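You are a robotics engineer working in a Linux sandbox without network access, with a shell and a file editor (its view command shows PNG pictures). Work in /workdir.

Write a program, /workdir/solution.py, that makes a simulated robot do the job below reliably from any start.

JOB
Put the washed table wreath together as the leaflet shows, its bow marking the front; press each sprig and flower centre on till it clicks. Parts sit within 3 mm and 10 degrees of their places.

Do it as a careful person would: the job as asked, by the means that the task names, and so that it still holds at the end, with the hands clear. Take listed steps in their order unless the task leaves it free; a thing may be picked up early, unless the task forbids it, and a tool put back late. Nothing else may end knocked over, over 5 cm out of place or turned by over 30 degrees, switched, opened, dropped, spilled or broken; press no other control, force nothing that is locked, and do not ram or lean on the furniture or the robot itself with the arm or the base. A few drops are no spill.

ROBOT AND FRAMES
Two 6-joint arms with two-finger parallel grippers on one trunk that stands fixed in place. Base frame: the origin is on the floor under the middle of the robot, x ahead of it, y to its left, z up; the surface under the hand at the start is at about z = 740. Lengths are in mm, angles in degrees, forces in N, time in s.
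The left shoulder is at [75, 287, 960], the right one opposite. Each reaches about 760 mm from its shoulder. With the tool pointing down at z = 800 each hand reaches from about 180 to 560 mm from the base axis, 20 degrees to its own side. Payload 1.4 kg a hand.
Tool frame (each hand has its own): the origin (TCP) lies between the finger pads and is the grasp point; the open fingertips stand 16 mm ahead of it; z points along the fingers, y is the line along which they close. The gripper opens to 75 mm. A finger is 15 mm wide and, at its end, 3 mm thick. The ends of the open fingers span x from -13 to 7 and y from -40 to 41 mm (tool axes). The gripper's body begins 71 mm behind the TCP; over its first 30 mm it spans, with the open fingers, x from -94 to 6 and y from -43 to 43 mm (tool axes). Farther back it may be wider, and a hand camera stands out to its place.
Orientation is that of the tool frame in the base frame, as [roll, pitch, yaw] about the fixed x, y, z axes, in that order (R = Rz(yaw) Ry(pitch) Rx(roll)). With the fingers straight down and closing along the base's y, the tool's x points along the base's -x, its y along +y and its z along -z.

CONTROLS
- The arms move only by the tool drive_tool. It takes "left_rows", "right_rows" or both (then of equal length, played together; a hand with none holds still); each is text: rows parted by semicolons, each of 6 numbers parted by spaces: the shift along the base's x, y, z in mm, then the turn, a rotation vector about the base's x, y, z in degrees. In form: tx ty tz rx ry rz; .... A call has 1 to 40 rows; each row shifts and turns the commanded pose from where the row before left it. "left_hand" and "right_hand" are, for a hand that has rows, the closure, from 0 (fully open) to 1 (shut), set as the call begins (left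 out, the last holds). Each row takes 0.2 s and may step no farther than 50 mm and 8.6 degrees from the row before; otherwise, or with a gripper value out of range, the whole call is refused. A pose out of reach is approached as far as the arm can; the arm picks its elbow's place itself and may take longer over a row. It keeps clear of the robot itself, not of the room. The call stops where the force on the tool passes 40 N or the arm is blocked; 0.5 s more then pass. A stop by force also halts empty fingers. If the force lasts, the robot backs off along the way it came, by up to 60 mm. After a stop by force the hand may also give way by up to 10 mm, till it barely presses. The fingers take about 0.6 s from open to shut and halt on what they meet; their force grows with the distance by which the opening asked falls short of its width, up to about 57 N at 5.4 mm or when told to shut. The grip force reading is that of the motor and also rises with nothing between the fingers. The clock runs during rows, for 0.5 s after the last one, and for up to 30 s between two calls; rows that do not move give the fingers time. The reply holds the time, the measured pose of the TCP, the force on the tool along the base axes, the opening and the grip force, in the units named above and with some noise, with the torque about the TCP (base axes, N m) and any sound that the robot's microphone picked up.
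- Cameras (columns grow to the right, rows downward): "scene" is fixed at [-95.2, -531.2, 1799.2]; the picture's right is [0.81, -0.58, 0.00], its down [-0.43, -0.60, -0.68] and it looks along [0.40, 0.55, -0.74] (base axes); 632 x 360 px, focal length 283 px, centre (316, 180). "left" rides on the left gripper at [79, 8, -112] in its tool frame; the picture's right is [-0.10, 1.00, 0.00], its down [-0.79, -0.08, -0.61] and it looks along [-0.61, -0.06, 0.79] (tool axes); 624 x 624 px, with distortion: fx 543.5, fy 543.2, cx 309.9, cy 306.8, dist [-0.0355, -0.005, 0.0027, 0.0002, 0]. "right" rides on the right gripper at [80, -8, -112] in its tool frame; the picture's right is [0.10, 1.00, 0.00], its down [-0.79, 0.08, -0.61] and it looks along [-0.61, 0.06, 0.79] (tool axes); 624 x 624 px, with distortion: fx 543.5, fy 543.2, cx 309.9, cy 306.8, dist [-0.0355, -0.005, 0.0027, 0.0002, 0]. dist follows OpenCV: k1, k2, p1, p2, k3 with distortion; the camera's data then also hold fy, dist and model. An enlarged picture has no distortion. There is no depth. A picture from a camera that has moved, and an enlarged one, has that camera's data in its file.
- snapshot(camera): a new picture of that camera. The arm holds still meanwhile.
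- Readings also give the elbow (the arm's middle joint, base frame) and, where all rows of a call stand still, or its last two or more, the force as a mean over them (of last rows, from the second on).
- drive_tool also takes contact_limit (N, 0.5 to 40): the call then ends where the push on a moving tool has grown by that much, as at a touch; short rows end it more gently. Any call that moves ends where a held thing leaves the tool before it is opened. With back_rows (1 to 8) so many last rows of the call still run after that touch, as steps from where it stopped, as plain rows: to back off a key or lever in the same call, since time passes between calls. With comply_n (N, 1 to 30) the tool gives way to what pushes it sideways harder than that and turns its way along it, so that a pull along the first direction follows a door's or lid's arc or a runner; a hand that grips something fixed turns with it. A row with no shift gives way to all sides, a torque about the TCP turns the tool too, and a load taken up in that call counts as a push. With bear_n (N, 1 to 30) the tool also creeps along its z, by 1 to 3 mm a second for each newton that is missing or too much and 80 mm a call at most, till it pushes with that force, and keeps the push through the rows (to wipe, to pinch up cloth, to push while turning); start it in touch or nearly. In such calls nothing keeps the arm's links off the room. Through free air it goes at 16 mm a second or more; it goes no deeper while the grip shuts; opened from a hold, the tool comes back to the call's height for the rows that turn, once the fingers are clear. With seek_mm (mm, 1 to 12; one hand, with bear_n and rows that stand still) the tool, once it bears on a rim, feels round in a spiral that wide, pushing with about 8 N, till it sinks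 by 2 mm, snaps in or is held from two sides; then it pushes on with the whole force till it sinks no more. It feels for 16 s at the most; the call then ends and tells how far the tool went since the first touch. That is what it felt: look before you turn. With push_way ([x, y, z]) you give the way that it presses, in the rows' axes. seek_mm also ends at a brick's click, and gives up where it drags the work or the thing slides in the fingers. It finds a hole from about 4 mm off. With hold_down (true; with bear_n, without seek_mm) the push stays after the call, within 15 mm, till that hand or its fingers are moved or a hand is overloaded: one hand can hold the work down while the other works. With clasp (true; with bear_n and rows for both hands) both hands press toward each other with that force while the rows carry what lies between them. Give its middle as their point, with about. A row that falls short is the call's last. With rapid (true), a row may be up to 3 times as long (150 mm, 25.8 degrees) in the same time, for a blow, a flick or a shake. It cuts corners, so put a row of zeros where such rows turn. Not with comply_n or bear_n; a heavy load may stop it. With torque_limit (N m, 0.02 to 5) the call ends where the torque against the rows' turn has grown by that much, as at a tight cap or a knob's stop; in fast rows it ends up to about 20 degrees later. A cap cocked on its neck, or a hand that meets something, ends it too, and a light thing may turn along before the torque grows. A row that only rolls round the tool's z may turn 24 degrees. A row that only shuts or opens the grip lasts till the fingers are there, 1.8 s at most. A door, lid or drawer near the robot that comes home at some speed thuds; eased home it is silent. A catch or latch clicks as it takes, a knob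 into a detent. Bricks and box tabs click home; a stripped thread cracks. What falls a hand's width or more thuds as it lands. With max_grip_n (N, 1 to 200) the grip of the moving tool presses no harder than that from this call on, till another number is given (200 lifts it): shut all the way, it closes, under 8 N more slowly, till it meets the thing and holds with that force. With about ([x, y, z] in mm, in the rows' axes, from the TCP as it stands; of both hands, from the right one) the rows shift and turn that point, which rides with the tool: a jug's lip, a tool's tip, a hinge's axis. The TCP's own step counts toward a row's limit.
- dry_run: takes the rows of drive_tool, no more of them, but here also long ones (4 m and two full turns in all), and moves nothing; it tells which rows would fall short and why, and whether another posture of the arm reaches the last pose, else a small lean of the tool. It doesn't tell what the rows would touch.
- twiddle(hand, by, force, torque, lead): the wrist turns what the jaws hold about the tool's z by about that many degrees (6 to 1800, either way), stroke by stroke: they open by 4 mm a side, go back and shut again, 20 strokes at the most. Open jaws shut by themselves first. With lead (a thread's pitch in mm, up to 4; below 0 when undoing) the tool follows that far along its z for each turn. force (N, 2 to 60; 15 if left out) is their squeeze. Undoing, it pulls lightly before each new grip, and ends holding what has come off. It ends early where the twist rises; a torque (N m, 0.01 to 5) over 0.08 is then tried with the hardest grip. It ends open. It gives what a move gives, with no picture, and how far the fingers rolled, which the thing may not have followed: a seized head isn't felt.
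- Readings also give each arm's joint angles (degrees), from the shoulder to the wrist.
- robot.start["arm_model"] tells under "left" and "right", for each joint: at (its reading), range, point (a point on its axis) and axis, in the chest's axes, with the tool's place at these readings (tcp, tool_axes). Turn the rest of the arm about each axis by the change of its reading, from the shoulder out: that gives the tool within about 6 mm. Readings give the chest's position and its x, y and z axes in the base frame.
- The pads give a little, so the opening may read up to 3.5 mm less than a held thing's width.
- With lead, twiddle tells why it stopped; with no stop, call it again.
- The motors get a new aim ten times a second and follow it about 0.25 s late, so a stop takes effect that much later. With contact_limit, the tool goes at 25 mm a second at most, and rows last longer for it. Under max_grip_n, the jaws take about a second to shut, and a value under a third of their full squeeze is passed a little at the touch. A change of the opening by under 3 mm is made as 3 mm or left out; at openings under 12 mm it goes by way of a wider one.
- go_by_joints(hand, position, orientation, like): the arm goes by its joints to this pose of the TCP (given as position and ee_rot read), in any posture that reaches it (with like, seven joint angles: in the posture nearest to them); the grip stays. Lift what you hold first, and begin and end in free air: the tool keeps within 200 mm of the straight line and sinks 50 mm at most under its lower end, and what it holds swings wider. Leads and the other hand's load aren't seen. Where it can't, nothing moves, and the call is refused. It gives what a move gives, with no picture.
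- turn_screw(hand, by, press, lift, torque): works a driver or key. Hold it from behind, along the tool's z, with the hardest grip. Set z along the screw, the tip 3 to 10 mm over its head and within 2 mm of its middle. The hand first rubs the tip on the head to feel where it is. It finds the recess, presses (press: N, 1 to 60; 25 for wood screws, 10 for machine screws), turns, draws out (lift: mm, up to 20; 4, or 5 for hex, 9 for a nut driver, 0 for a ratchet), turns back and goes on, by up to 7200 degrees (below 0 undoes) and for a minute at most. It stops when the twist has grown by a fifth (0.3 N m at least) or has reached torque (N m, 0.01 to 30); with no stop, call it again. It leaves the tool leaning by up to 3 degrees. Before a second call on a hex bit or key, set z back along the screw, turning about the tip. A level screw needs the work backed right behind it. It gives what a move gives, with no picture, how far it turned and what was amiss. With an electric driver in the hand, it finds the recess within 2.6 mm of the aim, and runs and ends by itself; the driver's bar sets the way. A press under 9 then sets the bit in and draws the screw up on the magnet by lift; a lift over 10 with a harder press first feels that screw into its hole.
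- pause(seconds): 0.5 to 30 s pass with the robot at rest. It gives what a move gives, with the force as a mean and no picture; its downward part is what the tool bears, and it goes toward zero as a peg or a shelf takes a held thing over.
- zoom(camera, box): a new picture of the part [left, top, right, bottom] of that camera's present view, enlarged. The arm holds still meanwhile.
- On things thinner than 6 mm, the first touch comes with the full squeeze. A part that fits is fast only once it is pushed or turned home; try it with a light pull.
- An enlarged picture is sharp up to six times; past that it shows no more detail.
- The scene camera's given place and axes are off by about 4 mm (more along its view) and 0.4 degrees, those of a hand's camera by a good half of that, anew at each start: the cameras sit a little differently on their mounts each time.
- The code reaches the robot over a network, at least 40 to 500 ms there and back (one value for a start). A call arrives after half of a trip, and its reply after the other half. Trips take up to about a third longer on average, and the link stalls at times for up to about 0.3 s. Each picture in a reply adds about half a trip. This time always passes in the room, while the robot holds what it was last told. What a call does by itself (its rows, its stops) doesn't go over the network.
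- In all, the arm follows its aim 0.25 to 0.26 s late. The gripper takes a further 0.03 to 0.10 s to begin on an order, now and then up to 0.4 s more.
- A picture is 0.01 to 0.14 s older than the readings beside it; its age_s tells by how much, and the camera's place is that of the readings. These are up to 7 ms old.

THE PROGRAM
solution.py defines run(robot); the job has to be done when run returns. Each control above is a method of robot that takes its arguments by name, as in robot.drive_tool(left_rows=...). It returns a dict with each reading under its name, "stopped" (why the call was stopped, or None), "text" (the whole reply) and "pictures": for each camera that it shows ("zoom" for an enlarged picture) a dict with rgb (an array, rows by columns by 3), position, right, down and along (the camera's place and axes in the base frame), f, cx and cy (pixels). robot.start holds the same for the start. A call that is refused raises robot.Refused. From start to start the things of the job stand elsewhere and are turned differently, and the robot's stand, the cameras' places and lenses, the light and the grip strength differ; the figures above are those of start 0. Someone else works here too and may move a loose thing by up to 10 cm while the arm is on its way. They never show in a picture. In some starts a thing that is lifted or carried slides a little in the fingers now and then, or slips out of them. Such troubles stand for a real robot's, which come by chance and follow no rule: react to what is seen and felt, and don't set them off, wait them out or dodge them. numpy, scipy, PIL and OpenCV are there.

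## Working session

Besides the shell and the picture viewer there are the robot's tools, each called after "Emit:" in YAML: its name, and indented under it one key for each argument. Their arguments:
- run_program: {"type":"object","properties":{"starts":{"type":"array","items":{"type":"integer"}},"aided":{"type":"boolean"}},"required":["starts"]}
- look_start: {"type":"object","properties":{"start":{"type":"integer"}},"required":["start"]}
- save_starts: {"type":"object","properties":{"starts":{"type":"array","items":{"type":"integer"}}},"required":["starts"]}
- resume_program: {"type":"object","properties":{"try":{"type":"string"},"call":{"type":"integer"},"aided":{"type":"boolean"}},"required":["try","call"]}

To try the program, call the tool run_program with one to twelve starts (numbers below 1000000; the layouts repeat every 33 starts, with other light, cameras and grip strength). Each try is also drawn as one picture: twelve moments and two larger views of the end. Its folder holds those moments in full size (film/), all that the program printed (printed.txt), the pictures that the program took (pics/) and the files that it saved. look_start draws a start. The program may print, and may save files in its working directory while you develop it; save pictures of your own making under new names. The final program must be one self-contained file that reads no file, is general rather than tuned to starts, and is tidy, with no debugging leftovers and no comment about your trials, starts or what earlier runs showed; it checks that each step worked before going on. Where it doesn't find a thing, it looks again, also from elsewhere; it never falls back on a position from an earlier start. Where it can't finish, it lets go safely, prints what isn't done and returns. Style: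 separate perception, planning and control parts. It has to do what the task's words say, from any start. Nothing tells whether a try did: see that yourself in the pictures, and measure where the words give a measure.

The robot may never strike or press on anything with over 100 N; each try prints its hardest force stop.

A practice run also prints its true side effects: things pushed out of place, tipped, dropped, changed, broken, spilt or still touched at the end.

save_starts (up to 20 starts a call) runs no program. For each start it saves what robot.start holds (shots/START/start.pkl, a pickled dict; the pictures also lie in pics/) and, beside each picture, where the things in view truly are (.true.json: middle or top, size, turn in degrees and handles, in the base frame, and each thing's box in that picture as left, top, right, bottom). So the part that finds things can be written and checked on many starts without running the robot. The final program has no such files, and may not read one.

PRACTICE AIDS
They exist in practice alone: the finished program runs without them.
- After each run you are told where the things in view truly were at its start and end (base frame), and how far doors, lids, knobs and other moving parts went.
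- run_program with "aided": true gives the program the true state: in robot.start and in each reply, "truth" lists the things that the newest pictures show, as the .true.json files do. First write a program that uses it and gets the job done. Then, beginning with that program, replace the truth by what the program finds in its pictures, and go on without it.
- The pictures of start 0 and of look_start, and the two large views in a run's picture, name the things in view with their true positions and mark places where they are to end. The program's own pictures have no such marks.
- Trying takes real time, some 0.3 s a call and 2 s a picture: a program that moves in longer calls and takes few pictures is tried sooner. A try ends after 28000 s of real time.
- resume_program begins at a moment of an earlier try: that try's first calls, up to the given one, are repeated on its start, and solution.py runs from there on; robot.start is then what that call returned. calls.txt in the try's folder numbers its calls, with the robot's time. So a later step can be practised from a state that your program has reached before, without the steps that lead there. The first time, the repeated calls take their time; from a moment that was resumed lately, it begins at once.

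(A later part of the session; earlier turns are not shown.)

Emit:
run_program:
  starts: [33,34,35,36,37,38,39,40,41,42,43,44]
  aided: true

```text
start 33: the program ran to its end; ended at 156 s after 69 calls; force stops 0; side effects: none; picture: runs/013_start33/film.png
truly, at the start (base frame, mm): wreath ring middle [416.0, 20.0, 779.0], turned -139.0 degrees; plastic flower middle [555.0, -240.0, 758.0], turned -85.0 degrees; plastic flower middle [563.0, -330.0, 758.0], turned -85.0 degrees; plastic flower middle [485.0, -337.0, 758.0], turned -85.0 degrees; plastic flower middle [478.0, -247.0, 758.0], turned -85.0 degrees; battery candle middle [362.0, -246.0, 797.0], turned -85.0 degrees; berry sprig middle [653.0, 287.0, 755.0], turned -1.0 degrees; flower centre middle [570.0, -478.0, 748.0], turned -171.0 degrees; leaf sprig middle [553.0, 293.0, 774.0], turned -16.0 degrees; berry sprig middle [435.0, 260.0, 759.0], turned 80.0 degrees; flower centre middle [453.0, -484.0, 748.0], turned -89.0 degrees; leaf sprig middle [484.0, 349.0, 759.0], turned -44.0 degrees; berry sprig middle [421.0, 310.0, 759.0], turned -13.0 degrees; flower centre middle [349.0, -340.0, 752.0], turned -85.0 degrees; leaf sprig middle [262.0, 481.0, 755.0], turned 147.0 degrees; berry sprig middle [340.0, 360.0, 760.0], turned 94.0 degrees
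truly, at the end (base frame, mm): wreath ring middle [416.0, 20.0, 779.0], turned -139.0 degrees; plastic flower middle [555.0, -240.0, 758.0], turned -85.0 degrees; plastic flower middle [563.0, -330.0, 758.0], turned -85.0 degrees; plastic flower middle [485.0, -337.0, 758.0], turned -85.0 degrees; plastic flower middle [478.0, -247.0, 758.0], turned -85.0 degrees; battery candle middle [362.0, -246.0, 797.0], turned -85.0 degrees; berry sprig middle [653.0, 287.0, 755.0], turned -1.0 degrees; leaf sprig middle [553.0, 293.0, 774.0], turned -16.0 degrees; berry sprig middle [435.0, 260.0, 759.0], turned 80.0 degrees; leaf sprig middle [484.0, 349.0, 759.0], turned -44.0 degrees; berry sprig middle [421.0, 310.0, 759.0], turned -13.0 degrees; flower centre middle [349.0, -340.0, 752.0], turned -85.0 degrees; leaf sprig middle [262.0, 481.0, 755.0], turned 147.0 degrees; berry sprig middle [340.0, 360.0, 760.0], turned 94.0 degrees; flower centre middle [346.0, -434.0, 748.0], turned -46.0 degrees; white drying tray middle [445.0, 335.0, 748.0], turned -90.0 degrees
   ! call 1 {'head pan, tilt': [7.7, 61.6]}
   ! call 2 {'head pan, tilt': [7.7, 61.6]}
   ! call 3 {'head pan, tilt': [7.7, 61.6]}
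   ! call 5 {'head pan, tilt': [7.7, 61.6]}
   ! call 6 {'head pan, tilt': [7.7, 61.6]}
   ! call 8 {'head pan, tilt': [7.7, 61.6]}
   ! call 10 {'head pan, tilt': [7.7, 61.6]}
   ! call 12 {'head pan, tilt': [7.7, 61.6]}
   ! call 14 {'head pan, tilt': [7.7, 61.6]}
   ! call 16 {'head pan, tilt': [7.7, 61.6]}
   ! call 18 {'head pan, tilt': [7.7, 61.6]}
   ! call 20 {'head pan, tilt': [7.7, 61.6]}
   ! call 21 {'head pan, tilt': [7.7, 61.6]}
   ! call 23 {'head pan, tilt': [7.7, 61.6]}
   ! call 25 {'head pan, tilt': [7.7, 61.6]}
   ! call 27 {'head pan, tilt': [7.7, 61.6]}
   ! call 29 {'head pan, tilt': [7.7, 61.6]}
   ! call 31 {'head pan, tilt': [7.7, 61.6]}
   ! call 33 {'head pan, tilt': [7.7, 61.6]}
   ! call 35 {'head pan, tilt': [7.7, 61.6]}
ring [415.6  28.8] 132.5750556616971 [0.  5.2 0.  0. ] [1.4 0.5 0.6 1.1 0.6 1.9 1.2 1.1 0.9 2.1 1.6 1.  1.1]
   ! call 36 {'head pan, tilt': [7.7, 61.6]}
   ! call 38 {'head pan, tilt': [7.7, 61.6]}
   ! call 40 {'head pan, tilt': [7.7, 61.6]}
   ! call 42 {'head pan, tilt': [7.7, 61.6]}
   ! call 44 {'head pan, tilt': [7.7, 61.6]}
   ! call 46 {'head pan, tilt': [7.7, 61.6]}
   ! call 48 {'head pan, tilt': [7.7, 61.6]}
   ! call 50 {'head pan, tilt': [7.7, 61.6]}
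   ! call 52 {'head pan, tilt': [7.7, 61.6]}
   ! call 53 {'head pan, tilt': [7.7, 61.6]}
   ! call 55 {'head pan, tilt': [7.7, 61.6]}
   ! call 57 {'head pan, tilt': [7.7, 61.6]}
   ! call 59 {'head pan, tilt': [7.7, 61.6]}
   ! call 61 {'head pan, tilt': [7.7, 61.6]}
   ! call 63 {'head pan, tilt': [7.7, 61.6]}
   ! call 65 {'head pan, tilt': [7.7, 61.6]}
   ! call 67 {'head pan, tilt': [7.7, 61.6]}
   ! call 69 {'head pan, tilt': [7.7, 61.6]}
cpu 10 views 31

start 34: the program ran to its end; ended at 171 s after 69 calls; force stops 0; side effects: none; picture: runs/013_start34/film.png
truly, at the start (base frame, mm): wreath ring middle [411.0, -46.0, 779.0], turned 101.0 degrees; plastic flower middle [553.0, -270.0, 758.0], turned -90.0 degrees; plastic flower middle [553.0, -360.0, 758.0], turned -90.0 degrees; plastic flower middle [475.0, -360.0, 758.0], turned -90.0 degrees; plastic flower middle [475.0, -270.0, 758.0], turned -90.0 degrees; battery candle middle [326.0, -273.0, 797.0], turned -143.0 degrees; berry sprig middle [553.0, 377.0, 774.0], turned -90.0 degrees; flower centre middle [613.0, -315.0, 748.0], turned 65.0 degrees; leaf sprig middle [680.0, 297.0, 756.0], turned 144.0 degrees; berry sprig middle [474.0, 331.0, 759.0], turned -33.0 degrees; flower centre middle [600.0, -445.0, 748.0], turned 165.0 degrees; leaf sprig middle [443.0, 257.0, 759.0], turned -4.0 degrees; berry sprig middle [526.0, 249.0, 759.0], turned 162.0 degrees; flower centre middle [402.0, -375.0, 752.0], turned 42.0 degrees; leaf sprig middle [337.0, 293.0, 774.0], turned -154.0 degrees; flower centre middle [446.0, -465.0, 748.0], turned -2.0 degrees
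truly, at the end (base frame, mm): wreath ring middle [411.0, -46.0, 779.0], turned 101.0 degrees; plastic flower middle [553.0, -270.0, 758.0], turned -90.0 degrees; plastic flower middle [553.0, -360.0, 758.0], turned -90.0 degrees; plastic flower middle [475.0, -360.0, 758.0], turned -90.0 degrees; plastic flower middle [475.0, -270.0, 758.0], turned -90.0 degrees; battery candle middle [326.0, -273.0, 797.0], turned -143.0 degrees; berry sprig middle [553.0, 377.0, 774.0], turned -90.0 degrees; leaf sprig middle [680.0, 297.0, 756.0], turned 144.0 degrees; berry sprig middle [474.0, 331.0, 759.0], turned -33.0 degrees; flower centre middle [600.0, -445.0, 748.0], turned 165.0 degrees; leaf sprig middle [443.0, 257.0, 759.0], turned -4.0 degrees; berry sprig middle [526.0, 249.0, 759.0], turned 162.0 degrees; flower centre middle [402.0, -375.0, 752.0], turned 42.0 degrees; leaf sprig middle [337.0, 293.0, 774.0], turned -154.0 degrees; flower centre middle [446.0, -465.0, 748.0], turned -2.0 degrees; white drying tray middle [445.0, -315.0, 750.0], turned -90.0 degrees
ring [411.1 -52.8] 9.884390962179609 [6.5 0.  0.  0. ] [1.5 1.6 1.4 1.7 1.5 1.4 1.5 1.3 1.4 1.4 1.2 1.  1.  2.7]
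cpu 11 views 31

start 35: the program ran to its end; ended at 181 s after 70 calls; force stops 0; side effects: none; picture: runs/013_start35/film.png
truly, at the start (base frame, mm): wreath ring middle [512.0, 45.0, 779.0], turned 162.0 degrees; plastic flower middle [603.0, -220.0, 758.0], turned -90.0 degrees; plastic flower middle [603.0, -310.0, 758.0], turned -90.0 degrees; plastic flower middle [525.0, -310.0, 758.0], turned -90.0 degrees; plastic flower middle [525.0, -220.0, 758.0], turned -90.0 degrees; battery candle middle [408.0, -188.0, 797.0], turned -28.0 degrees; berry sprig middle [709.0, 360.0, 756.0], turned -155.0 degrees; flower centre middle [415.0, -436.0, 748.0], turned -169.0 degrees; leaf sprig middle [593.0, 388.0, 759.0], turned 165.0 degrees; berry sprig middle [559.0, 306.0, 759.0], turned 99.0 degrees; flower centre middle [429.0, -259.0, 752.0], turned 94.0 degrees; leaf sprig middle [539.0, 393.0, 759.0], turned -34.0 degrees; berry sprig middle [488.0, 310.0, 759.0], turned 142.0 degrees; flower centre middle [655.0, -274.0, 748.0], turned -69.0 degrees; leaf sprig middle [353.0, 512.0, 756.0], turned 138.0 degrees; berry sprig middle [398.0, 356.0, 759.0], turned 113.0 degrees
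truly, at the end (base frame, mm): wreath ring middle [512.0, 45.0, 779.0], turned 162.0 degrees; plastic flower middle [603.0, -220.0, 758.0], turned -90.0 degrees; plastic flower middle [603.0, -310.0, 758.0], turned -90.0 degrees; plastic flower middle [525.0, -310.0, 758.0], turned -90.0 degrees; plastic flower middle [525.0, -220.0, 758.0], turned -90.0 degrees; battery candle middle [408.0, -188.0, 797.0], turned -28.0 degrees; berry sprig middle [709.0, 360.0, 756.0], turned -155.0 degrees; flower centre middle [415.0, -436.0, 748.0], turned -169.0 degrees; leaf sprig middle [593.0, 388.0, 759.0], turned 165.0 degrees; berry sprig middle [559.0, 306.0, 759.0], turned 99.0 degrees; flower centre middle [429.0, -259.0, 752.0], turned 94.0 degrees; leaf sprig middle [539.0, 393.0, 759.0], turned -34.0 degrees; berry sprig middle [488.0, 310.0, 759.0], turned 142.0 degrees; flower centre middle [655.0, -274.0, 748.0], turned -69.0 degrees; leaf sprig middle [353.0, 512.0, 756.0], turned 138.0 degrees; berry sprig middle [398.0, 356.0, 759.0], turned 113.0 degrees
ring [513.2  37.7] 71.26895153081205 [6.5 0.  0.  0. ] [0.9 0.6 1.2 1.1 0.5 0.7 0.7 1.  1.2 1.6 1.3 1.3 0.9 0.9]
cpu 10 views 31

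start 36: the program ran to its end; ended at 170 s after 69 calls; force stops 0; side effects: none; picture: runs/013_start36/film.png
truly, at the start (base frame, mm): wreath ring middle [472.0, 174.0, 779.0], turned -108.0 degrees; plastic flower middle [607.0, -108.0, 758.0], turned -88.0 degrees; plastic flower middle [611.0, -198.0, 758.0], turned -88.0 degrees; plastic flower middle [533.0, -201.0, 758.0], turned -88.0 degrees; plastic flower middle [529.0, -111.0, 758.0], turned -88.0 degrees; battery candle middle [400.0, -88.0, 797.0], turned -56.0 degrees; berry sprig middle [705.0, 455.0, 756.0], turned -172.0 degrees; leaf sprig middle [621.0, 432.0, 759.0], turned 163.0 degrees; berry sprig middle [520.0, 427.0, 759.0], turned 63.0 degrees; flower centre middle [495.0, -296.0, 748.0], turned -119.0 degrees; leaf sprig middle [570.0, 516.0, 759.0], turned 15.0 degrees; berry sprig middle [459.0, 443.0, 774.0], turned 132.0 degrees; leaf sprig middle [369.0, 580.0, 774.0], turned -91.0 degrees; berry sprig middle [387.0, 527.0, 774.0], turned -117.0 degrees; flower centre middle [443.0, -234.0, 752.0], turned 6.0 degrees; leaf sprig middle [473.0, 517.0, 760.0], turned 139.0 degrees
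truly, at the end (base frame, mm): wreath ring middle [472.0, 174.0, 779.0], turned -108.0 degrees; plastic flower middle [607.0, -108.0, 758.0], turned -88.0 degrees; plastic flower middle [611.0, -198.0, 758.0], turned -88.0 degrees; plastic flower middle [533.0, -201.0, 758.0], turned -88.0 degrees; plastic flower middle [529.0, -111.0, 758.0], turned -88.0 degrees; battery candle middle [400.0, -88.0, 797.0], turned -56.0 degrees; berry sprig middle [705.0, 455.0, 756.0], turned -172.0 degrees; leaf sprig middle [621.0, 432.0, 759.0], turned 163.0 degrees; berry sprig middle [520.0, 427.0, 759.0], turned 63.0 degrees; flower centre middle [495.0, -296.0, 748.0], turned -119.0 degrees; leaf sprig middle [570.0, 516.0, 759.0], turned 15.0 degrees; berry sprig middle [459.0, 443.0, 774.0], turned 132.0 degrees; leaf sprig middle [369.0, 580.0, 774.0], turned -91.0 degrees; berry sprig middle [387.0, 527.0, 774.0], turned -117.0 degrees; flower centre middle [443.0, -234.0, 752.0], turned 6.0 degrees; leaf sprig middle [473.0, 517.0, 760.0], turned 139.0 degrees
ring [487.2 152.3] 159.616996984793 [0.  5.3 0.  0. ] [0.9 1.2 1.2 0.8 0.5 0.7 0.7 2.5 0.9 1.8 1.6 1.  0.8 1.9]
cpu 12 views 31

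start 37: the program ran to its end; ended at 173 s after 69 calls; force stops 0; side effects: none; picture: runs/013_start37/film.png
truly, at the start (base frame, mm): wreath ring middle [434.0, -33.0, 779.0], turned -99.0 degrees; plastic flower middle [553.0, -320.0, 758.0], turned -90.0 degrees; plastic flower middle [553.0, -410.0, 758.0], turned -90.0 degrees; plastic flower middle [475.0, -410.0, 758.0], turned -90.0 degrees; plastic flower middle [475.0, -320.0, 758.0], turned -90.0 degrees; battery candle middle [329.0, -323.0, 797.0], turned 126.0 degrees; berry sprig middle [553.0, 327.0, 774.0], turned -90.0 degrees; flower centre middle [413.0, -326.0, 752.0], turned -161.0 degrees; leaf sprig middle [574.0, 254.0, 760.0], turned 165.0 degrees; berry sprig middle [517.0, 250.0, 759.0], turned 172.0 degrees; leaf sprig middle [481.0, 327.0, 774.0], turned 95.0 degrees; berry sprig middle [425.0, 282.0, 759.0], turned 87.0 degrees; leaf sprig middle [337.0, 243.0, 774.0], turned -154.0 degrees; berry sprig middle [383.0, 334.0, 759.0], turned -2.0 degrees; leaf sprig middle [473.0, 211.0, 759.0], turned 65.0 degrees; white drying tray middle [445.0, 285.0, 748.0], turned -90.0 degrees
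truly, at the end (base frame, mm): wreath ring middle [434.0, -33.0, 779.0], turned -99.0 degrees; plastic flower middle [553.0, -320.0, 758.0], turned -90.0 degrees; plastic flower middle [553.0, -410.0, 758.0], turned -90.0 degrees; plastic flower middle [475.0, -410.0, 758.0], turned -90.0 degrees; plastic flower middle [475.0, -320.0, 758.0], turned -90.0 degrees; battery candle middle [329.0, -323.0, 797.0], turned 126.0 degrees; berry sprig middle [553.0, 327.0, 774.0], turned -90.0 degrees; flower centre middle [413.0, -326.0, 752.0], turned -161.0 degrees; leaf sprig middle [574.0, 254.0, 760.0], turned 165.0 degrees; berry sprig middle [517.0, 250.0, 759.0], turned 172.0 degrees; leaf sprig middle [481.0, 327.0, 774.0], turned 95.0 degrees; berry sprig middle [425.0, 282.0, 759.0], turned 87.0 degrees; flower centre middle [416.0, -415.0, 752.0], turned -111.0 degrees; leaf sprig middle [337.0, 243.0, 774.0], turned -154.0 degrees; berry sprig middle [383.0, 334.0, 759.0], turned -2.0 degrees; leaf sprig middle [473.0, 211.0, 759.0], turned 65.0 degrees
ring [428.9 -39.4] 169.9483550072903 [0.  6.9 0.  0. ] [1.5 1.  1.3 0.9 2.1 1.7 1.3 0.7 1.1 1.5 0.7 1.3 0.7 1.1]
cpu 11 views 31

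start 38: the program ran to its end; ended at 177 s after 70 calls; force stops 0; side effects: none; picture: runs/013_start38/film.png
truly, at the start (base frame, mm): wreath ring middle [494.0, 82.0, 779.0], turned 91.0 degrees; plastic flower middle [592.0, -205.0, 758.0], turned -92.0 degrees; plastic flower middle [590.0, -295.0, 758.0], turned -92.0 degrees; plastic flower middle [512.0, -293.0, 758.0], turned -92.0 degrees; plastic flower middle [514.0, -203.0, 758.0], turned -92.0 degrees; battery candle middle [368.0, -233.0, 797.0], turned -74.0 degrees; berry sprig middle [598.0, 430.0, 774.0], turned -89.0 degrees; flower centre middle [406.0, -366.0, 748.0], turned -31.0 degrees; leaf sprig middle [662.0, 356.0, 755.0], turned 7.0 degrees; berry sprig middle [560.0, 326.0, 759.0], turned -87.0 degrees; flower centre middle [662.0, -275.0, 748.0], turned -9.0 degrees; leaf sprig middle [526.0, 428.0, 774.0], turned 96.0 degrees; berry sprig middle [465.0, 321.0, 759.0], turned -78.0 degrees; flower centre middle [659.0, -343.0, 748.0], turned 170.0 degrees; leaf sprig middle [390.0, 388.0, 759.0], turned 34.0 degrees; berry sprig middle [389.0, 447.0, 760.0], turned -65.0 degrees
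truly, at the end (base frame, mm): wreath ring middle [494.0, 82.0, 779.0], turned 91.0 degrees; plastic flower middle [592.0, -205.0, 758.0], turned -92.0 degrees; plastic flower middle [590.0, -295.0, 758.0], turned -92.0 degrees; plastic flower middle [512.0, -293.0, 758.0], turned -92.0 degrees; plastic flower middle [514.0, -203.0, 758.0], turned -92.0 degrees; battery candle middle [368.0, -233.0, 797.0], turned -74.0 degrees; berry sprig middle [598.0, 430.0, 774.0], turned -89.0 degrees; flower centre middle [406.0, -366.0, 748.0], turned -31.0 degrees; leaf sprig middle [662.0, 356.0, 755.0], turned 7.0 degrees; berry sprig middle [560.0, 326.0, 759.0], turned -87.0 degrees; flower centre middle [662.0, -275.0, 748.0], turned -9.0 degrees; leaf sprig middle [526.0, 428.0, 774.0], turned 96.0 degrees; berry sprig middle [465.0, 321.0, 759.0], turned -78.0 degrees; flower centre middle [659.0, -343.0, 748.0], turned 170.0 degrees; leaf sprig middle [390.0, 388.0, 759.0], turned 34.0 degrees; berry sprig middle [389.0, 447.0, 760.0], turned -65.0 degrees
   ! call 1 {'head pan, tilt': [3.1, 58.9]}
   ! call 2 {'head pan, tilt': [3.1, 58.9]}
   ! call 3 {'head pan, tilt': [3.1, 58.9]}
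   ! call 5 {'head pan, tilt': [3.1, 58.9]}
   ! call 6 {'head pan, tilt': [3.1, 58.9]}
   ! call 8 {'head pan, tilt': [3.1, 58.9]}
   ! call 10 {'head pan, tilt': [3.1, 58.9]}
   ! call 12 {'head pan, tilt': [3.1, 58.9]}
   ! call 14 {'head pan, tilt': [3.1, 58.9]}
   ! call 16 {'head pan, tilt': [3.1, 58.9]}
   ! call 18 {'head pan, tilt': [3.1, 58.9]}
   ! call 19 {'head pan, tilt': [3.1, 58.9]}
   ! call 21 {'head pan, tilt': [3.1, 58.9]}
   ! call 22 {'head pan, tilt': [3.1, 58.9]}
   ! call 24 {'head pan, tilt': [3.1, 58.9]}
   ! call 26 {'head pan, tilt': [3.1, 58.9]}
   ! call 28 {'head pan, tilt': [3.1, 58.9]}
   ! call 30 {'head pan, tilt': [3.1, 58.9]}
   ! call 32 {'head pan, tilt': [3.1, 58.9]}
   ! call 34 {'head pan, tilt': [3.1, 58.9]}
   ! call 36 {'head pan, tilt': [3.1, 58.9]}
ring [494.9  95.6] 2.265182406116483 [7.6 0.  0.  0. ] [1.7 1.5 1.  1.8 1.1 1.1 1.2 1.8 0.7 1.2 1.1 0.7 1.4 1.6]
   ! call 37 {'head pan, tilt': [3.1, 58.9]}
   ! call 39 {'head pan, tilt': [3.1, 58.9]}
   ! call 41 {'head pan, tilt': [3.1, 58.9]}
   ! call 43 {'head pan, tilt': [3.1, 58.9]}
   ! call 45 {'head pan, tilt': [3.1, 58.9]}
   ! call 47 {'head pan, tilt': [3.1, 58.9]}
   ! call 49 {'head pan, tilt': [3.1, 58.9]}
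   ! call 51 {'head pan, tilt': [3.1, 58.9]}
   ! call 53 {'head pan, tilt': [3.1, 58.9]}
   ! call 54 {'head pan, tilt': [3.1, 58.9]}
   ! call 56 {'head pan, tilt': [3.1, 58.9]}
   ! call 58 {'head pan, tilt': [3.1, 58.9]}
   ! call 60 {'head pan, tilt': [3.1, 58.9]}
   ! call 62 {'head pan, tilt': [3.1, 58.9]}
   ! call 64 {'head pan, tilt': [3.1, 58.9]}
   ! call 66 {'head pan, tilt': [3.1, 58.9]}
   ! call 68 {'head pan, tilt': [3.1, 58.9]}
   ! call 70 {'head pan, tilt': [3.1, 58.9]}
cpu 11 views 31

start 39: the program ran to its end; ended at 168 s after 70 calls; force stops 0; side effects: none; picture: runs/013_start39/film.png
truly, at the start (base frame, mm): wreath ring middle [425.0, 88.0, 779.0], turned -11.0 degrees; plastic flower middle [474.0, -208.0, 758.0], turned -89.0 degrees; plastic flower middle [476.0, -298.0, 758.0], turned -89.0 degrees; plastic flower middle [398.0, -300.0, 758.0], turned -89.0 degrees; plastic flower middle [396.0, -210.0, 758.0], turned -89.0 degrees; battery candle middle [281.0, -202.0, 797.0], turned -89.0 degrees; berry sprig middle [498.0, 450.0, 760.0], turned 9.0 degrees; flower centre middle [359.0, -401.0, 748.0], turned 43.0 degrees; berry sprig middle [444.0, 313.0, 760.0], turned 45.0 degrees; leaf sprig middle [425.0, 391.0, 760.0], turned 157.0 degrees; berry sprig middle [376.0, 305.0, 760.0], turned -12.0 degrees; leaf sprig middle [287.0, 343.0, 774.0], turned -154.0 degrees; berry sprig middle [267.0, 471.0, 760.0], turned -92.0 degrees; flower centre middle [348.0, -233.0, 752.0], turned 157.0 degrees; leaf sprig middle [359.0, 427.0, 774.0], turned -43.0 degrees; white drying tray middle [395.0, 385.0, 748.0], turned -90.0 degrees
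truly, at the end (base frame, mm): wreath ring middle [425.0, 88.0, 779.0], turned -11.0 degrees; plastic flower middle [474.0, -208.0, 758.0], turned -89.0 degrees; plastic flower middle [476.0, -298.0, 758.0], turned -89.0 degrees; plastic flower middle [398.0, -300.0, 758.0], turned -89.0 degrees; plastic flower middle [396.0, -210.0, 758.0], turned -89.0 degrees; battery candle middle [281.0, -202.0, 797.0], turned -89.0 degrees; berry sprig middle [498.0, 450.0, 760.0], turned 9.0 degrees; flower centre middle [359.0, -401.0, 748.0], turned 43.0 degrees; leaf sprig middle [607.0, 363.0, 756.0], turned 126.0 degrees; berry sprig middle [444.0, 313.0, 760.0], turned 45.0 degrees; leaf sprig middle [425.0, 391.0, 760.0], turned 157.0 degrees; berry sprig middle [376.0, 305.0, 760.0], turned -12.0 degrees; flower centre middle [499.0, -428.0, 748.0], turned -65.0 degrees; leaf sprig middle [287.0, 343.0, 774.0], turned -154.0 degrees; berry sprig middle [267.0, 471.0, 760.0], turned -92.0 degrees; flower centre middle [348.0, -233.0, 752.0], turned 157.0 degrees
   ! call 1 {'head pan, tilt': [2.8, 57.1]}
   ! call 2 {'head pan, tilt': [2.8, 57.1]}
   ! call 3 {'head pan, tilt': [2.8, 57.1]}
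   ! call 5 {'head pan, tilt': [2.8, 57.1]}
   ! call 6 {'head pan, tilt': [2.8, 57.1]}
   ! call 8 {'head pan, tilt': [2.8, 57.1]}
   ! call 10 {'head pan, tilt': [2.8, 57.1]}
   ! call 12 {'head pan, tilt': [2.8, 57.1]}
   ! call 14 {'head pan, tilt': [2.8, 57.1]}
   ! call 16 {'head pan, tilt': [2.8, 57.1]}
   ! call 18 {'head pan, tilt': [2.8, 57.1]}
   ! call 20 {'head pan, tilt': [2.8, 57.1]}
   ! call 21 {'head pan, tilt': [2.8, 57.1]}
   ! call 23 {'head pan, tilt': [2.8, 57.1]}
   ! call 25 {'head pan, tilt': [2.8, 57.1]}
   ! call 27 {'head pan, tilt': [2.8, 57.1]}
   ! call 29 {'head pan, tilt': [2.8, 57.1]}
   ! call 31 {'head pan, tilt': [2.8, 57.1]}
   ! call 33 {'head pan, tilt': [2.8, 57.1]}
   ! call 34 {'head pan, tilt': [2.8, 57.1]}
   ! call 36 {'head pan, tilt': [2.8, 57.1]}
ring [419.5  93.5] -100.18070322760852 [0.  0.  5.8 0. ] [0.7 1.2 1.  0.8 1.4 0.4 1.5 0.6 0.9 1.7 1.3 0.9]
   ! call 37 {'head pan, tilt': [2.8, 57.1]}
   ! call 39 {'head pan, tilt': [2.8, 57.1]}
   ! call 41 {'head pan, tilt': [2.8, 57.1]}
   ! call 43 {'head pan, tilt': [2.8, 57.1]}
   ! call 45 {'head pan, tilt': [2.8, 57.1]}
   ! call 47 {'head pan, tilt': [2.8, 57.1]}
   ! call 49 {'head pan, tilt': [2.8, 57.1]}
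   ! call 51 {'head pan, tilt': [2.8, 57.1]}
   ! call 53 {'head pan, tilt': [2.8, 57.1]}
   ! call 54 {'head pan, tilt': [2.8, 57.1]}
   ! call 56 {'head pan, tilt': [2.8, 57.1]}
   ! call 58 {'head pan, tilt': [2.8, 57.1]}
   ! call 60 {'head pan, tilt': [2.8, 57.1]}
   ! call 62 {'head pan, tilt': [2.8, 57.1]}
   ! call 64 {'head pan, tilt': [2.8, 57.1]}
   ! call 66 {'head pan, tilt': [2.8, 57.1]}
   ! call 68 {'head pan, tilt': [2.8, 57.1]}
   ! call 70 {'head pan, tilt': [2.8, 57.1]}
cpu 11 views 31

start 40: the program ran to its end; ended at 162 s after 69 calls; force stops 0; side effects: none; picture: runs/013_start40/film.png
truly, at the start (base frame, mm): wreath ring middle [380.0, -10.0, 779.0], turned 110.0 degrees; plastic flower middle [492.0, -345.0, 758.0], turned -87.0 degrees; plastic flower middle [414.0, -350.0, 758.0], turned -87.0 degrees; plastic flower middle [409.0, -260.0, 758.0], turned -87.0 degrees; battery candle middle [302.0, -253.0, 797.0], turned 86.0 degrees; berry sprig middle [497.0, 368.0, 774.0], turned -92.0 degrees; flower centre middle [322.0, -401.0, 752.0], turned -33.0 degrees; leaf sprig middle [570.0, 296.0, 756.0], turned 103.0 degrees; berry sprig middle [477.0, 291.0, 760.0], turned -10.0 degrees; leaf sprig middle [407.0, 332.0, 759.0], turned -89.0 degrees; berry sprig middle [366.0, 257.0, 759.0], turned 143.0 degrees; flower centre middle [286.0, -460.0, 748.0], turned 127.0 degrees; leaf sprig middle [278.0, 293.0, 774.0], turned -156.0 degrees; berry sprig middle [286.0, 348.0, 759.0], turned -43.0 degrees; leaf sprig middle [353.0, 374.0, 774.0], turned -45.0 degrees; white drying tray middle [382.0, -306.0, 750.0], turned -87.0 degrees
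truly, at the end (base frame, mm): wreath ring middle [380.0, -10.0, 779.0], turned 110.0 degrees; plastic flower middle [487.0, -255.0, 758.0], turned -87.0 degrees; plastic flower middle [492.0, -345.0, 758.0], turned -87.0 degrees; plastic flower middle [414.0, -350.0, 758.0], turned -87.0 degrees; plastic flower middle [409.0, -260.0, 758.0], turned -87.0 degrees; battery candle middle [302.0, -253.0, 797.0], turned 86.0 degrees; berry sprig middle [497.0, 368.0, 774.0], turned -92.0 degrees; flower centre middle [322.0, -401.0, 752.0], turned -33.0 degrees; leaf sprig middle [570.0, 296.0, 756.0], turned 103.0 degrees; berry sprig middle [477.0, 291.0, 760.0], turned -10.0 degrees; flower centre middle [546.0, -279.0, 748.0], turned -39.0 degrees; leaf sprig middle [407.0, 332.0, 759.0], turned -89.0 degrees; flower centre middle [286.0, -460.0, 748.0], turned 127.0 degrees; leaf sprig middle [278.0, 293.0, 774.0], turned -156.0 degrees; berry sprig middle [286.0, 348.0, 759.0], turned -43.0 degrees; flower centre middle [356.0, -359.0, 752.0], turned 140.0 degrees
ring [389.8 -12.2] 19.2287191603544 [6.8 0.  0.  0. ] [1.8 1.  1.6 1.1 1.5 1.  1.  1.7 1.6 1.4 1.7 1.3 1.7 1.7]
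cpu 10 views 31

start 41: the program ran to its end; ended at 171 s after 70 calls; force stops 0; side effects: none; picture: runs/013_start41/film.png
truly, at the start (base frame, mm): wreath ring middle [477.0, 59.0, 779.0], turned -20.0 degrees; plastic flower middle [653.0, -220.0, 758.0], turned -90.0 degrees; plastic flower middle [653.0, -310.0, 758.0], turned -90.0 degrees; plastic flower middle [575.0, -310.0, 758.0], turned -90.0 degrees; plastic flower middle [575.0, -220.0, 758.0], turned -90.0 degrees; battery candle middle [460.0, -209.0, 797.0], turned -90.0 degrees; berry sprig middle [654.0, 449.0, 759.0], turned 99.0 degrees; flower centre middle [494.0, -338.0, 752.0], turned 174.0 degrees; leaf sprig middle [716.0, 344.0, 757.0], turned -75.0 degrees; berry sprig middle [629.0, 304.0, 759.0], turned 29.0 degrees; flower centre middle [515.0, -390.0, 748.0], turned -33.0 degrees; leaf sprig middle [523.0, 310.0, 759.0], turned 63.0 degrees; berry sprig middle [527.0, 377.0, 759.0], turned 98.0 degrees; leaf sprig middle [437.0, 343.0, 774.0], turned -154.0 degrees; berry sprig middle [437.0, 427.0, 774.0], turned -117.0 degrees; flower centre middle [709.0, -247.0, 748.0], turned 110.0 degrees
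truly, at the end (base frame, mm): wreath ring middle [477.0, 59.0, 779.0], turned -20.0 degrees; plastic flower middle [653.0, -220.0, 758.0], turned -90.0 degrees; plastic flower middle [653.0, -310.0, 758.0], turned -90.0 degrees; plastic flower middle [575.0, -310.0, 758.0], turned -90.0 degrees; plastic flower middle [575.0, -220.0, 758.0], turned -90.0 degrees; battery candle middle [460.0, -209.0, 797.0], turned -90.0 degrees; berry sprig middle [654.0, 449.0, 759.0], turned 99.0 degrees; leaf sprig middle [716.0, 344.0, 757.0], turned -75.0 degrees; berry sprig middle [629.0, 304.0, 759.0], turned 29.0 degrees; flower centre middle [515.0, -390.0, 748.0], turned -33.0 degrees; leaf sprig middle [523.0, 310.0, 759.0], turned 63.0 degrees; berry sprig middle [527.0, 377.0, 759.0], turned 98.0 degrees; flower centre middle [519.0, -232.0, 752.0], turned -40.0 degrees; leaf sprig middle [437.0, 343.0, 774.0], turned -154.0 degrees; berry sprig middle [437.0, 427.0, 774.0], turned -117.0 degrees; flower centre middle [709.0, -247.0, 748.0], turned 110.0 degrees
ring [467.7  62.3] -109.94801069665913 [0.  0.  7.2 0. ] [1.5 1.1 1.3 1.8 0.7 0.5 0.7 1.8 0.9 1.5 1.1 0.9 1.9 0.8]
cpu 11 views 31

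start 42: the program ran to its end; ended at 166 s after 69 calls; force stops 0; side effects: none; picture: runs/013_start42/film.png
truly, at the start (base frame, mm): wreath ring middle [394.0, -49.0, 779.0], turned 31.0 degrees; plastic flower middle [552.0, -314.0, 758.0], turned -91.0 degrees; plastic flower middle [551.0, -404.0, 758.0], turned -91.0 degrees; plastic flower middle [473.0, -403.0, 758.0], turned -91.0 degrees; plastic flower middle [474.0, -313.0, 758.0], turned -91.0 degrees; battery candle middle [332.0, -320.0, 797.0], turned -13.0 degrees; berry sprig middle [657.0, 307.0, 756.0], turned 171.0 degrees; leaf sprig middle [563.0, 254.0, 760.0], turned 154.0 degrees; berry sprig middle [475.0, 205.0, 760.0], turned -164.0 degrees; flower centre middle [516.0, -502.0, 748.0], turned 62.0 degrees; leaf sprig middle [477.0, 324.0, 774.0], turned 92.0 degrees; berry sprig middle [511.0, 265.0, 760.0], turned -129.0 degrees; flower centre middle [614.0, -432.0, 748.0], turned -116.0 degrees; leaf sprig middle [329.0, 248.0, 774.0], turned -157.0 degrees; berry sprig middle [416.0, 345.0, 760.0], turned -38.0 degrees; flower centre middle [418.0, -508.0, 748.0], turned -24.0 degrees
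truly, at the end (base frame, mm): wreath ring middle [394.0, -49.0, 779.0], turned 31.0 degrees; plastic flower middle [552.0, -314.0, 758.0], turned -91.0 degrees; plastic flower middle [551.0, -404.0, 758.0], turned -91.0 degrees; plastic flower middle [473.0, -403.0, 758.0], turned -91.0 degrees; plastic flower middle [474.0, -313.0, 758.0], turned -91.0 degrees; battery candle middle [332.0, -320.0, 797.0], turned -13.0 degrees; berry sprig middle [657.0, 307.0, 756.0], turned 171.0 degrees; flower centre middle [423.0, -352.0, 752.0], turned -81.0 degrees; leaf sprig middle [563.0, 254.0, 760.0], turned 154.0 degrees; berry sprig middle [475.0, 205.0, 760.0], turned -164.0 degrees; flower centre middle [516.0, -502.0, 748.0], turned 62.0 degrees; leaf sprig middle [477.0, 324.0, 774.0], turned 92.0 degrees; berry sprig middle [511.0, 265.0, 760.0], turned -129.0 degrees; flower centre middle [614.0, -432.0, 748.0], turned -116.0 degrees; flower centre middle [418.0, -508.0, 748.0], turned -24.0 degrees; leaf sprig middle [418.0, 219.0, 760.0], turned -164.0 degrees
ring [402.9 -54.6] -60.419129412646335 [0.  0.  0.  7.5] [1.9 1.1 2.1 1.  1.4 0.8 1.1 1.1 1.7 0.9 1.6 1.3 1.4 0.7]
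cpu 11 views 31

start 43: the program ran to its end; ended at 158 s after 69 calls; force stops 0; side effects: none; picture: runs/013_start43/film.png
truly, at the start (base frame, mm): wreath ring middle [509.0, 116.0, 779.0], turned -70.0 degrees; plastic flower middle [617.0, -151.0, 758.0], turned -92.0 degrees; plastic flower middle [614.0, -241.0, 758.0], turned -92.0 degrees; plastic flower middle [537.0, -239.0, 758.0], turned -92.0 degrees; plastic flower middle [539.0, -149.0, 758.0], turned -92.0 degrees; battery candle middle [451.0, -150.0, 797.0], turned 49.0 degrees; berry sprig middle [708.0, 426.0, 756.0], turned -116.0 degrees; flower centre middle [470.0, -412.0, 748.0], turned -95.0 degrees; leaf sprig middle [603.0, 393.0, 774.0], turned -16.0 degrees; berry sprig middle [520.0, 351.0, 759.0], turned 165.0 degrees; flower centre middle [615.0, -329.0, 748.0], turned -170.0 degrees; leaf sprig middle [573.0, 470.0, 759.0], turned 82.0 degrees; berry sprig middle [452.0, 360.0, 759.0], turned 174.0 degrees; flower centre middle [503.0, -339.0, 748.0], turned -17.0 degrees; leaf sprig middle [366.0, 401.0, 759.0], turned 9.0 degrees; berry sprig middle [386.0, 455.0, 759.0], turned 85.0 degrees
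truly, at the end (base frame, mm): wreath ring middle [509.0, 116.0, 779.0], turned -70.0 degrees; plastic flower middle [617.0, -151.0, 758.0], turned -92.0 degrees; plastic flower middle [614.0, -241.0, 758.0], turned -92.0 degrees; plastic flower middle [537.0, -239.0, 758.0], turned -92.0 degrees; plastic flower middle [539.0, -149.0, 758.0], turned -92.0 degrees; battery candle middle [451.0, -150.0, 797.0], turned 49.0 degrees; berry sprig middle [708.0, 426.0, 756.0], turned -116.0 degrees; flower centre middle [470.0, -412.0, 748.0], turned -95.0 degrees; leaf sprig middle [603.0, 393.0, 774.0], turned -16.0 degrees; berry sprig middle [520.0, 351.0, 759.0], turned 165.0 degrees; leaf sprig middle [573.0, 470.0, 759.0], turned 82.0 degrees; leaf sprig middle [366.0, 401.0, 759.0], turned 9.0 degrees; berry sprig middle [386.0, 455.0, 759.0], turned 85.0 degrees; flower centre middle [440.0, -222.0, 752.0], turned -178.0 degrees; leaf sprig middle [470.0, 461.0, 760.0], turned 154.0 degrees; tea towel middle [100.0, -525.0, 999.0], its own corners [[315.0, -519.0, 847.0], [-103.0, -513.0, 833.0], [-112.0, -532.0, 852.0], [295.0, -541.0, 835.0]], 6% lying open
ring [511.6 113.6] -160.6679058601878 [0.  0.  6.5 0. ] [0.9 1.3 0.8 0.9 1.4 1.2 0.8 2.1 1.3 2.  1.7 2.1 1.  0.8]
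cpu 11 views 31

start 44: the program crashed; ended at 42 s after 18 calls; force stops 0; side effects: none; picture: runs/013_start44/film.png
truly, at the start (base frame, mm): wreath ring middle [402.0, 129.0, 779.0], turned 30.0 degrees; plastic flower middle [513.0, -154.0, 758.0], turned -87.0 degrees; plastic flower middle [518.0, -244.0, 758.0], turned -87.0 degrees; plastic flower middle [440.0, -248.0, 758.0], turned -87.0 degrees; plastic flower middle [435.0, -159.0, 758.0], turned -87.0 degrees; battery candle middle [273.0, -358.0, 793.0], turned -17.0 degrees; berry sprig middle [515.0, 407.0, 760.0], turned 34.0 degrees; flower centre middle [375.0, -190.0, 752.0], turned 131.0 degrees; berry sprig middle [466.0, 386.0, 760.0], turned 8.0 degrees; flower centre middle [466.0, -339.0, 748.0], turned -38.0 degrees; leaf sprig middle [450.0, 462.0, 760.0], turned -74.0 degrees; berry sprig middle [364.0, 367.0, 759.0], turned 53.0 degrees; flower centre middle [513.0, -348.0, 748.0], turned -108.0 degrees; leaf sprig middle [265.0, 399.0, 760.0], turned -12.0 degrees; berry sprig middle [272.0, 465.0, 760.0], turned 31.0 degrees; flower centre middle [386.0, -241.0, 752.0], turned -156.0 degrees
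truly, at the end (base frame, mm): wreath ring middle [402.0, 129.0, 779.0], turned 30.0 degrees; plastic flower middle [513.0, -154.0, 758.0], turned -87.0 degrees; plastic flower middle [518.0, -244.0, 758.0], turned -87.0 degrees; plastic flower middle [440.0, -248.0, 758.0], turned -87.0 degrees; plastic flower middle [435.0, -159.0, 758.0], turned -87.0 degrees; battery candle middle [273.0, -358.0, 793.0], turned -17.0 degrees; berry sprig middle [515.0, 407.0, 760.0], turned 34.0 degrees; flower centre middle [375.0, -190.0, 752.0], turned 131.0 degrees; leaf sprig middle [590.0, 407.0, 756.0], turned 29.0 degrees; berry sprig middle [466.0, 386.0, 760.0], turned 8.0 degrees; berry sprig middle [364.0, 367.0, 759.0], turned 53.0 degrees; leaf sprig middle [265.0, 399.0, 760.0], turned -12.0 degrees; flower centre middle [386.0, -241.0, 752.0], turned -156.0 degrees; white drying tray middle [408.0, -205.0, 750.0], turned -87.0 degrees; white drying tray middle [395.0, 435.0, 748.0], turned -90.0 degrees; tea towel middle [0.0, -525.0, 999.0], its own corners [[216.0, -519.0, 847.0], [-203.0, -513.0, 833.0], [-212.0, -532.0, 852.0], [195.0, -541.0, 835.0]], 6% lying open
   ! call 1 {'head pan, tilt': [14.5, 63.1]}
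   ! call 2 {'head pan, tilt': [14.5, 63.1]}
   ! call 3 {'head pan, tilt': [14.5, 63.1]}
   ! call 5 {'head pan, tilt': [14.5, 63.1]}
   ! call 6 {'head pan, tilt': [14.5, 63.1]}
   ! call 8 {'head pan, tilt': [14.5, 63.1]}
   ! call 10 {'head pan, tilt': [14.5, 63.1]}
   ! call 12 {'head pan, tilt': [14.5, 63.1]}
   ! call 14 {'head pan, tilt': [14.5, 63.1]}
   ! call 16 {'left hand out of reach, approached as far as the arm can': "row 17 (row 17: the arm would meet the robot's body; short by 3.0 mm and 6.0 degrees)", 'head pan, tilt': [14.5, 63.1]}
   ! call 17 {'left hand out of reach, approached as far as the arm can': "row 2 (row 2: the arm would meet the robot's body; short by 3.0 mm and 4.0 degrees)", 'head pan, tilt': [14.5, 63.1]}
   ! call 18 {'left hand out of reach, approached as far as the arm can': "row 2 (row 2: the arm would meet the robot's body; short by 3.0 mm and 4.0 degrees)", 'head pan, tilt': [14.5, 63.1]}
cpu 2 views 6
Traceback (most recent call last):
  File "solution.py", line 1020, in run
    try: _run(Spy(robot))
         ~~~~^^^^^^^^^^^^
  File "solution.py", line 987, in run
    Job(robot).work()
    ~~~~~~~~~~~~~~~^^
  File "solution.py", line 973, in work
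    self.measure_ring()
    ~~~~~~~~~~~~~~~~~^^
  File "solution.py", line 950, in measure_ring
    self.driver.go(arm, joints)
    ~~~~~~~~~~~~~~^^^^^^^^^^^^^
  File "solution.py", line 877, in go
    raise NoWay(f"the {arm.hand} arm didn't get where it was sent")
<run_path>.NoWay: the left arm didn't get where it was sent
```

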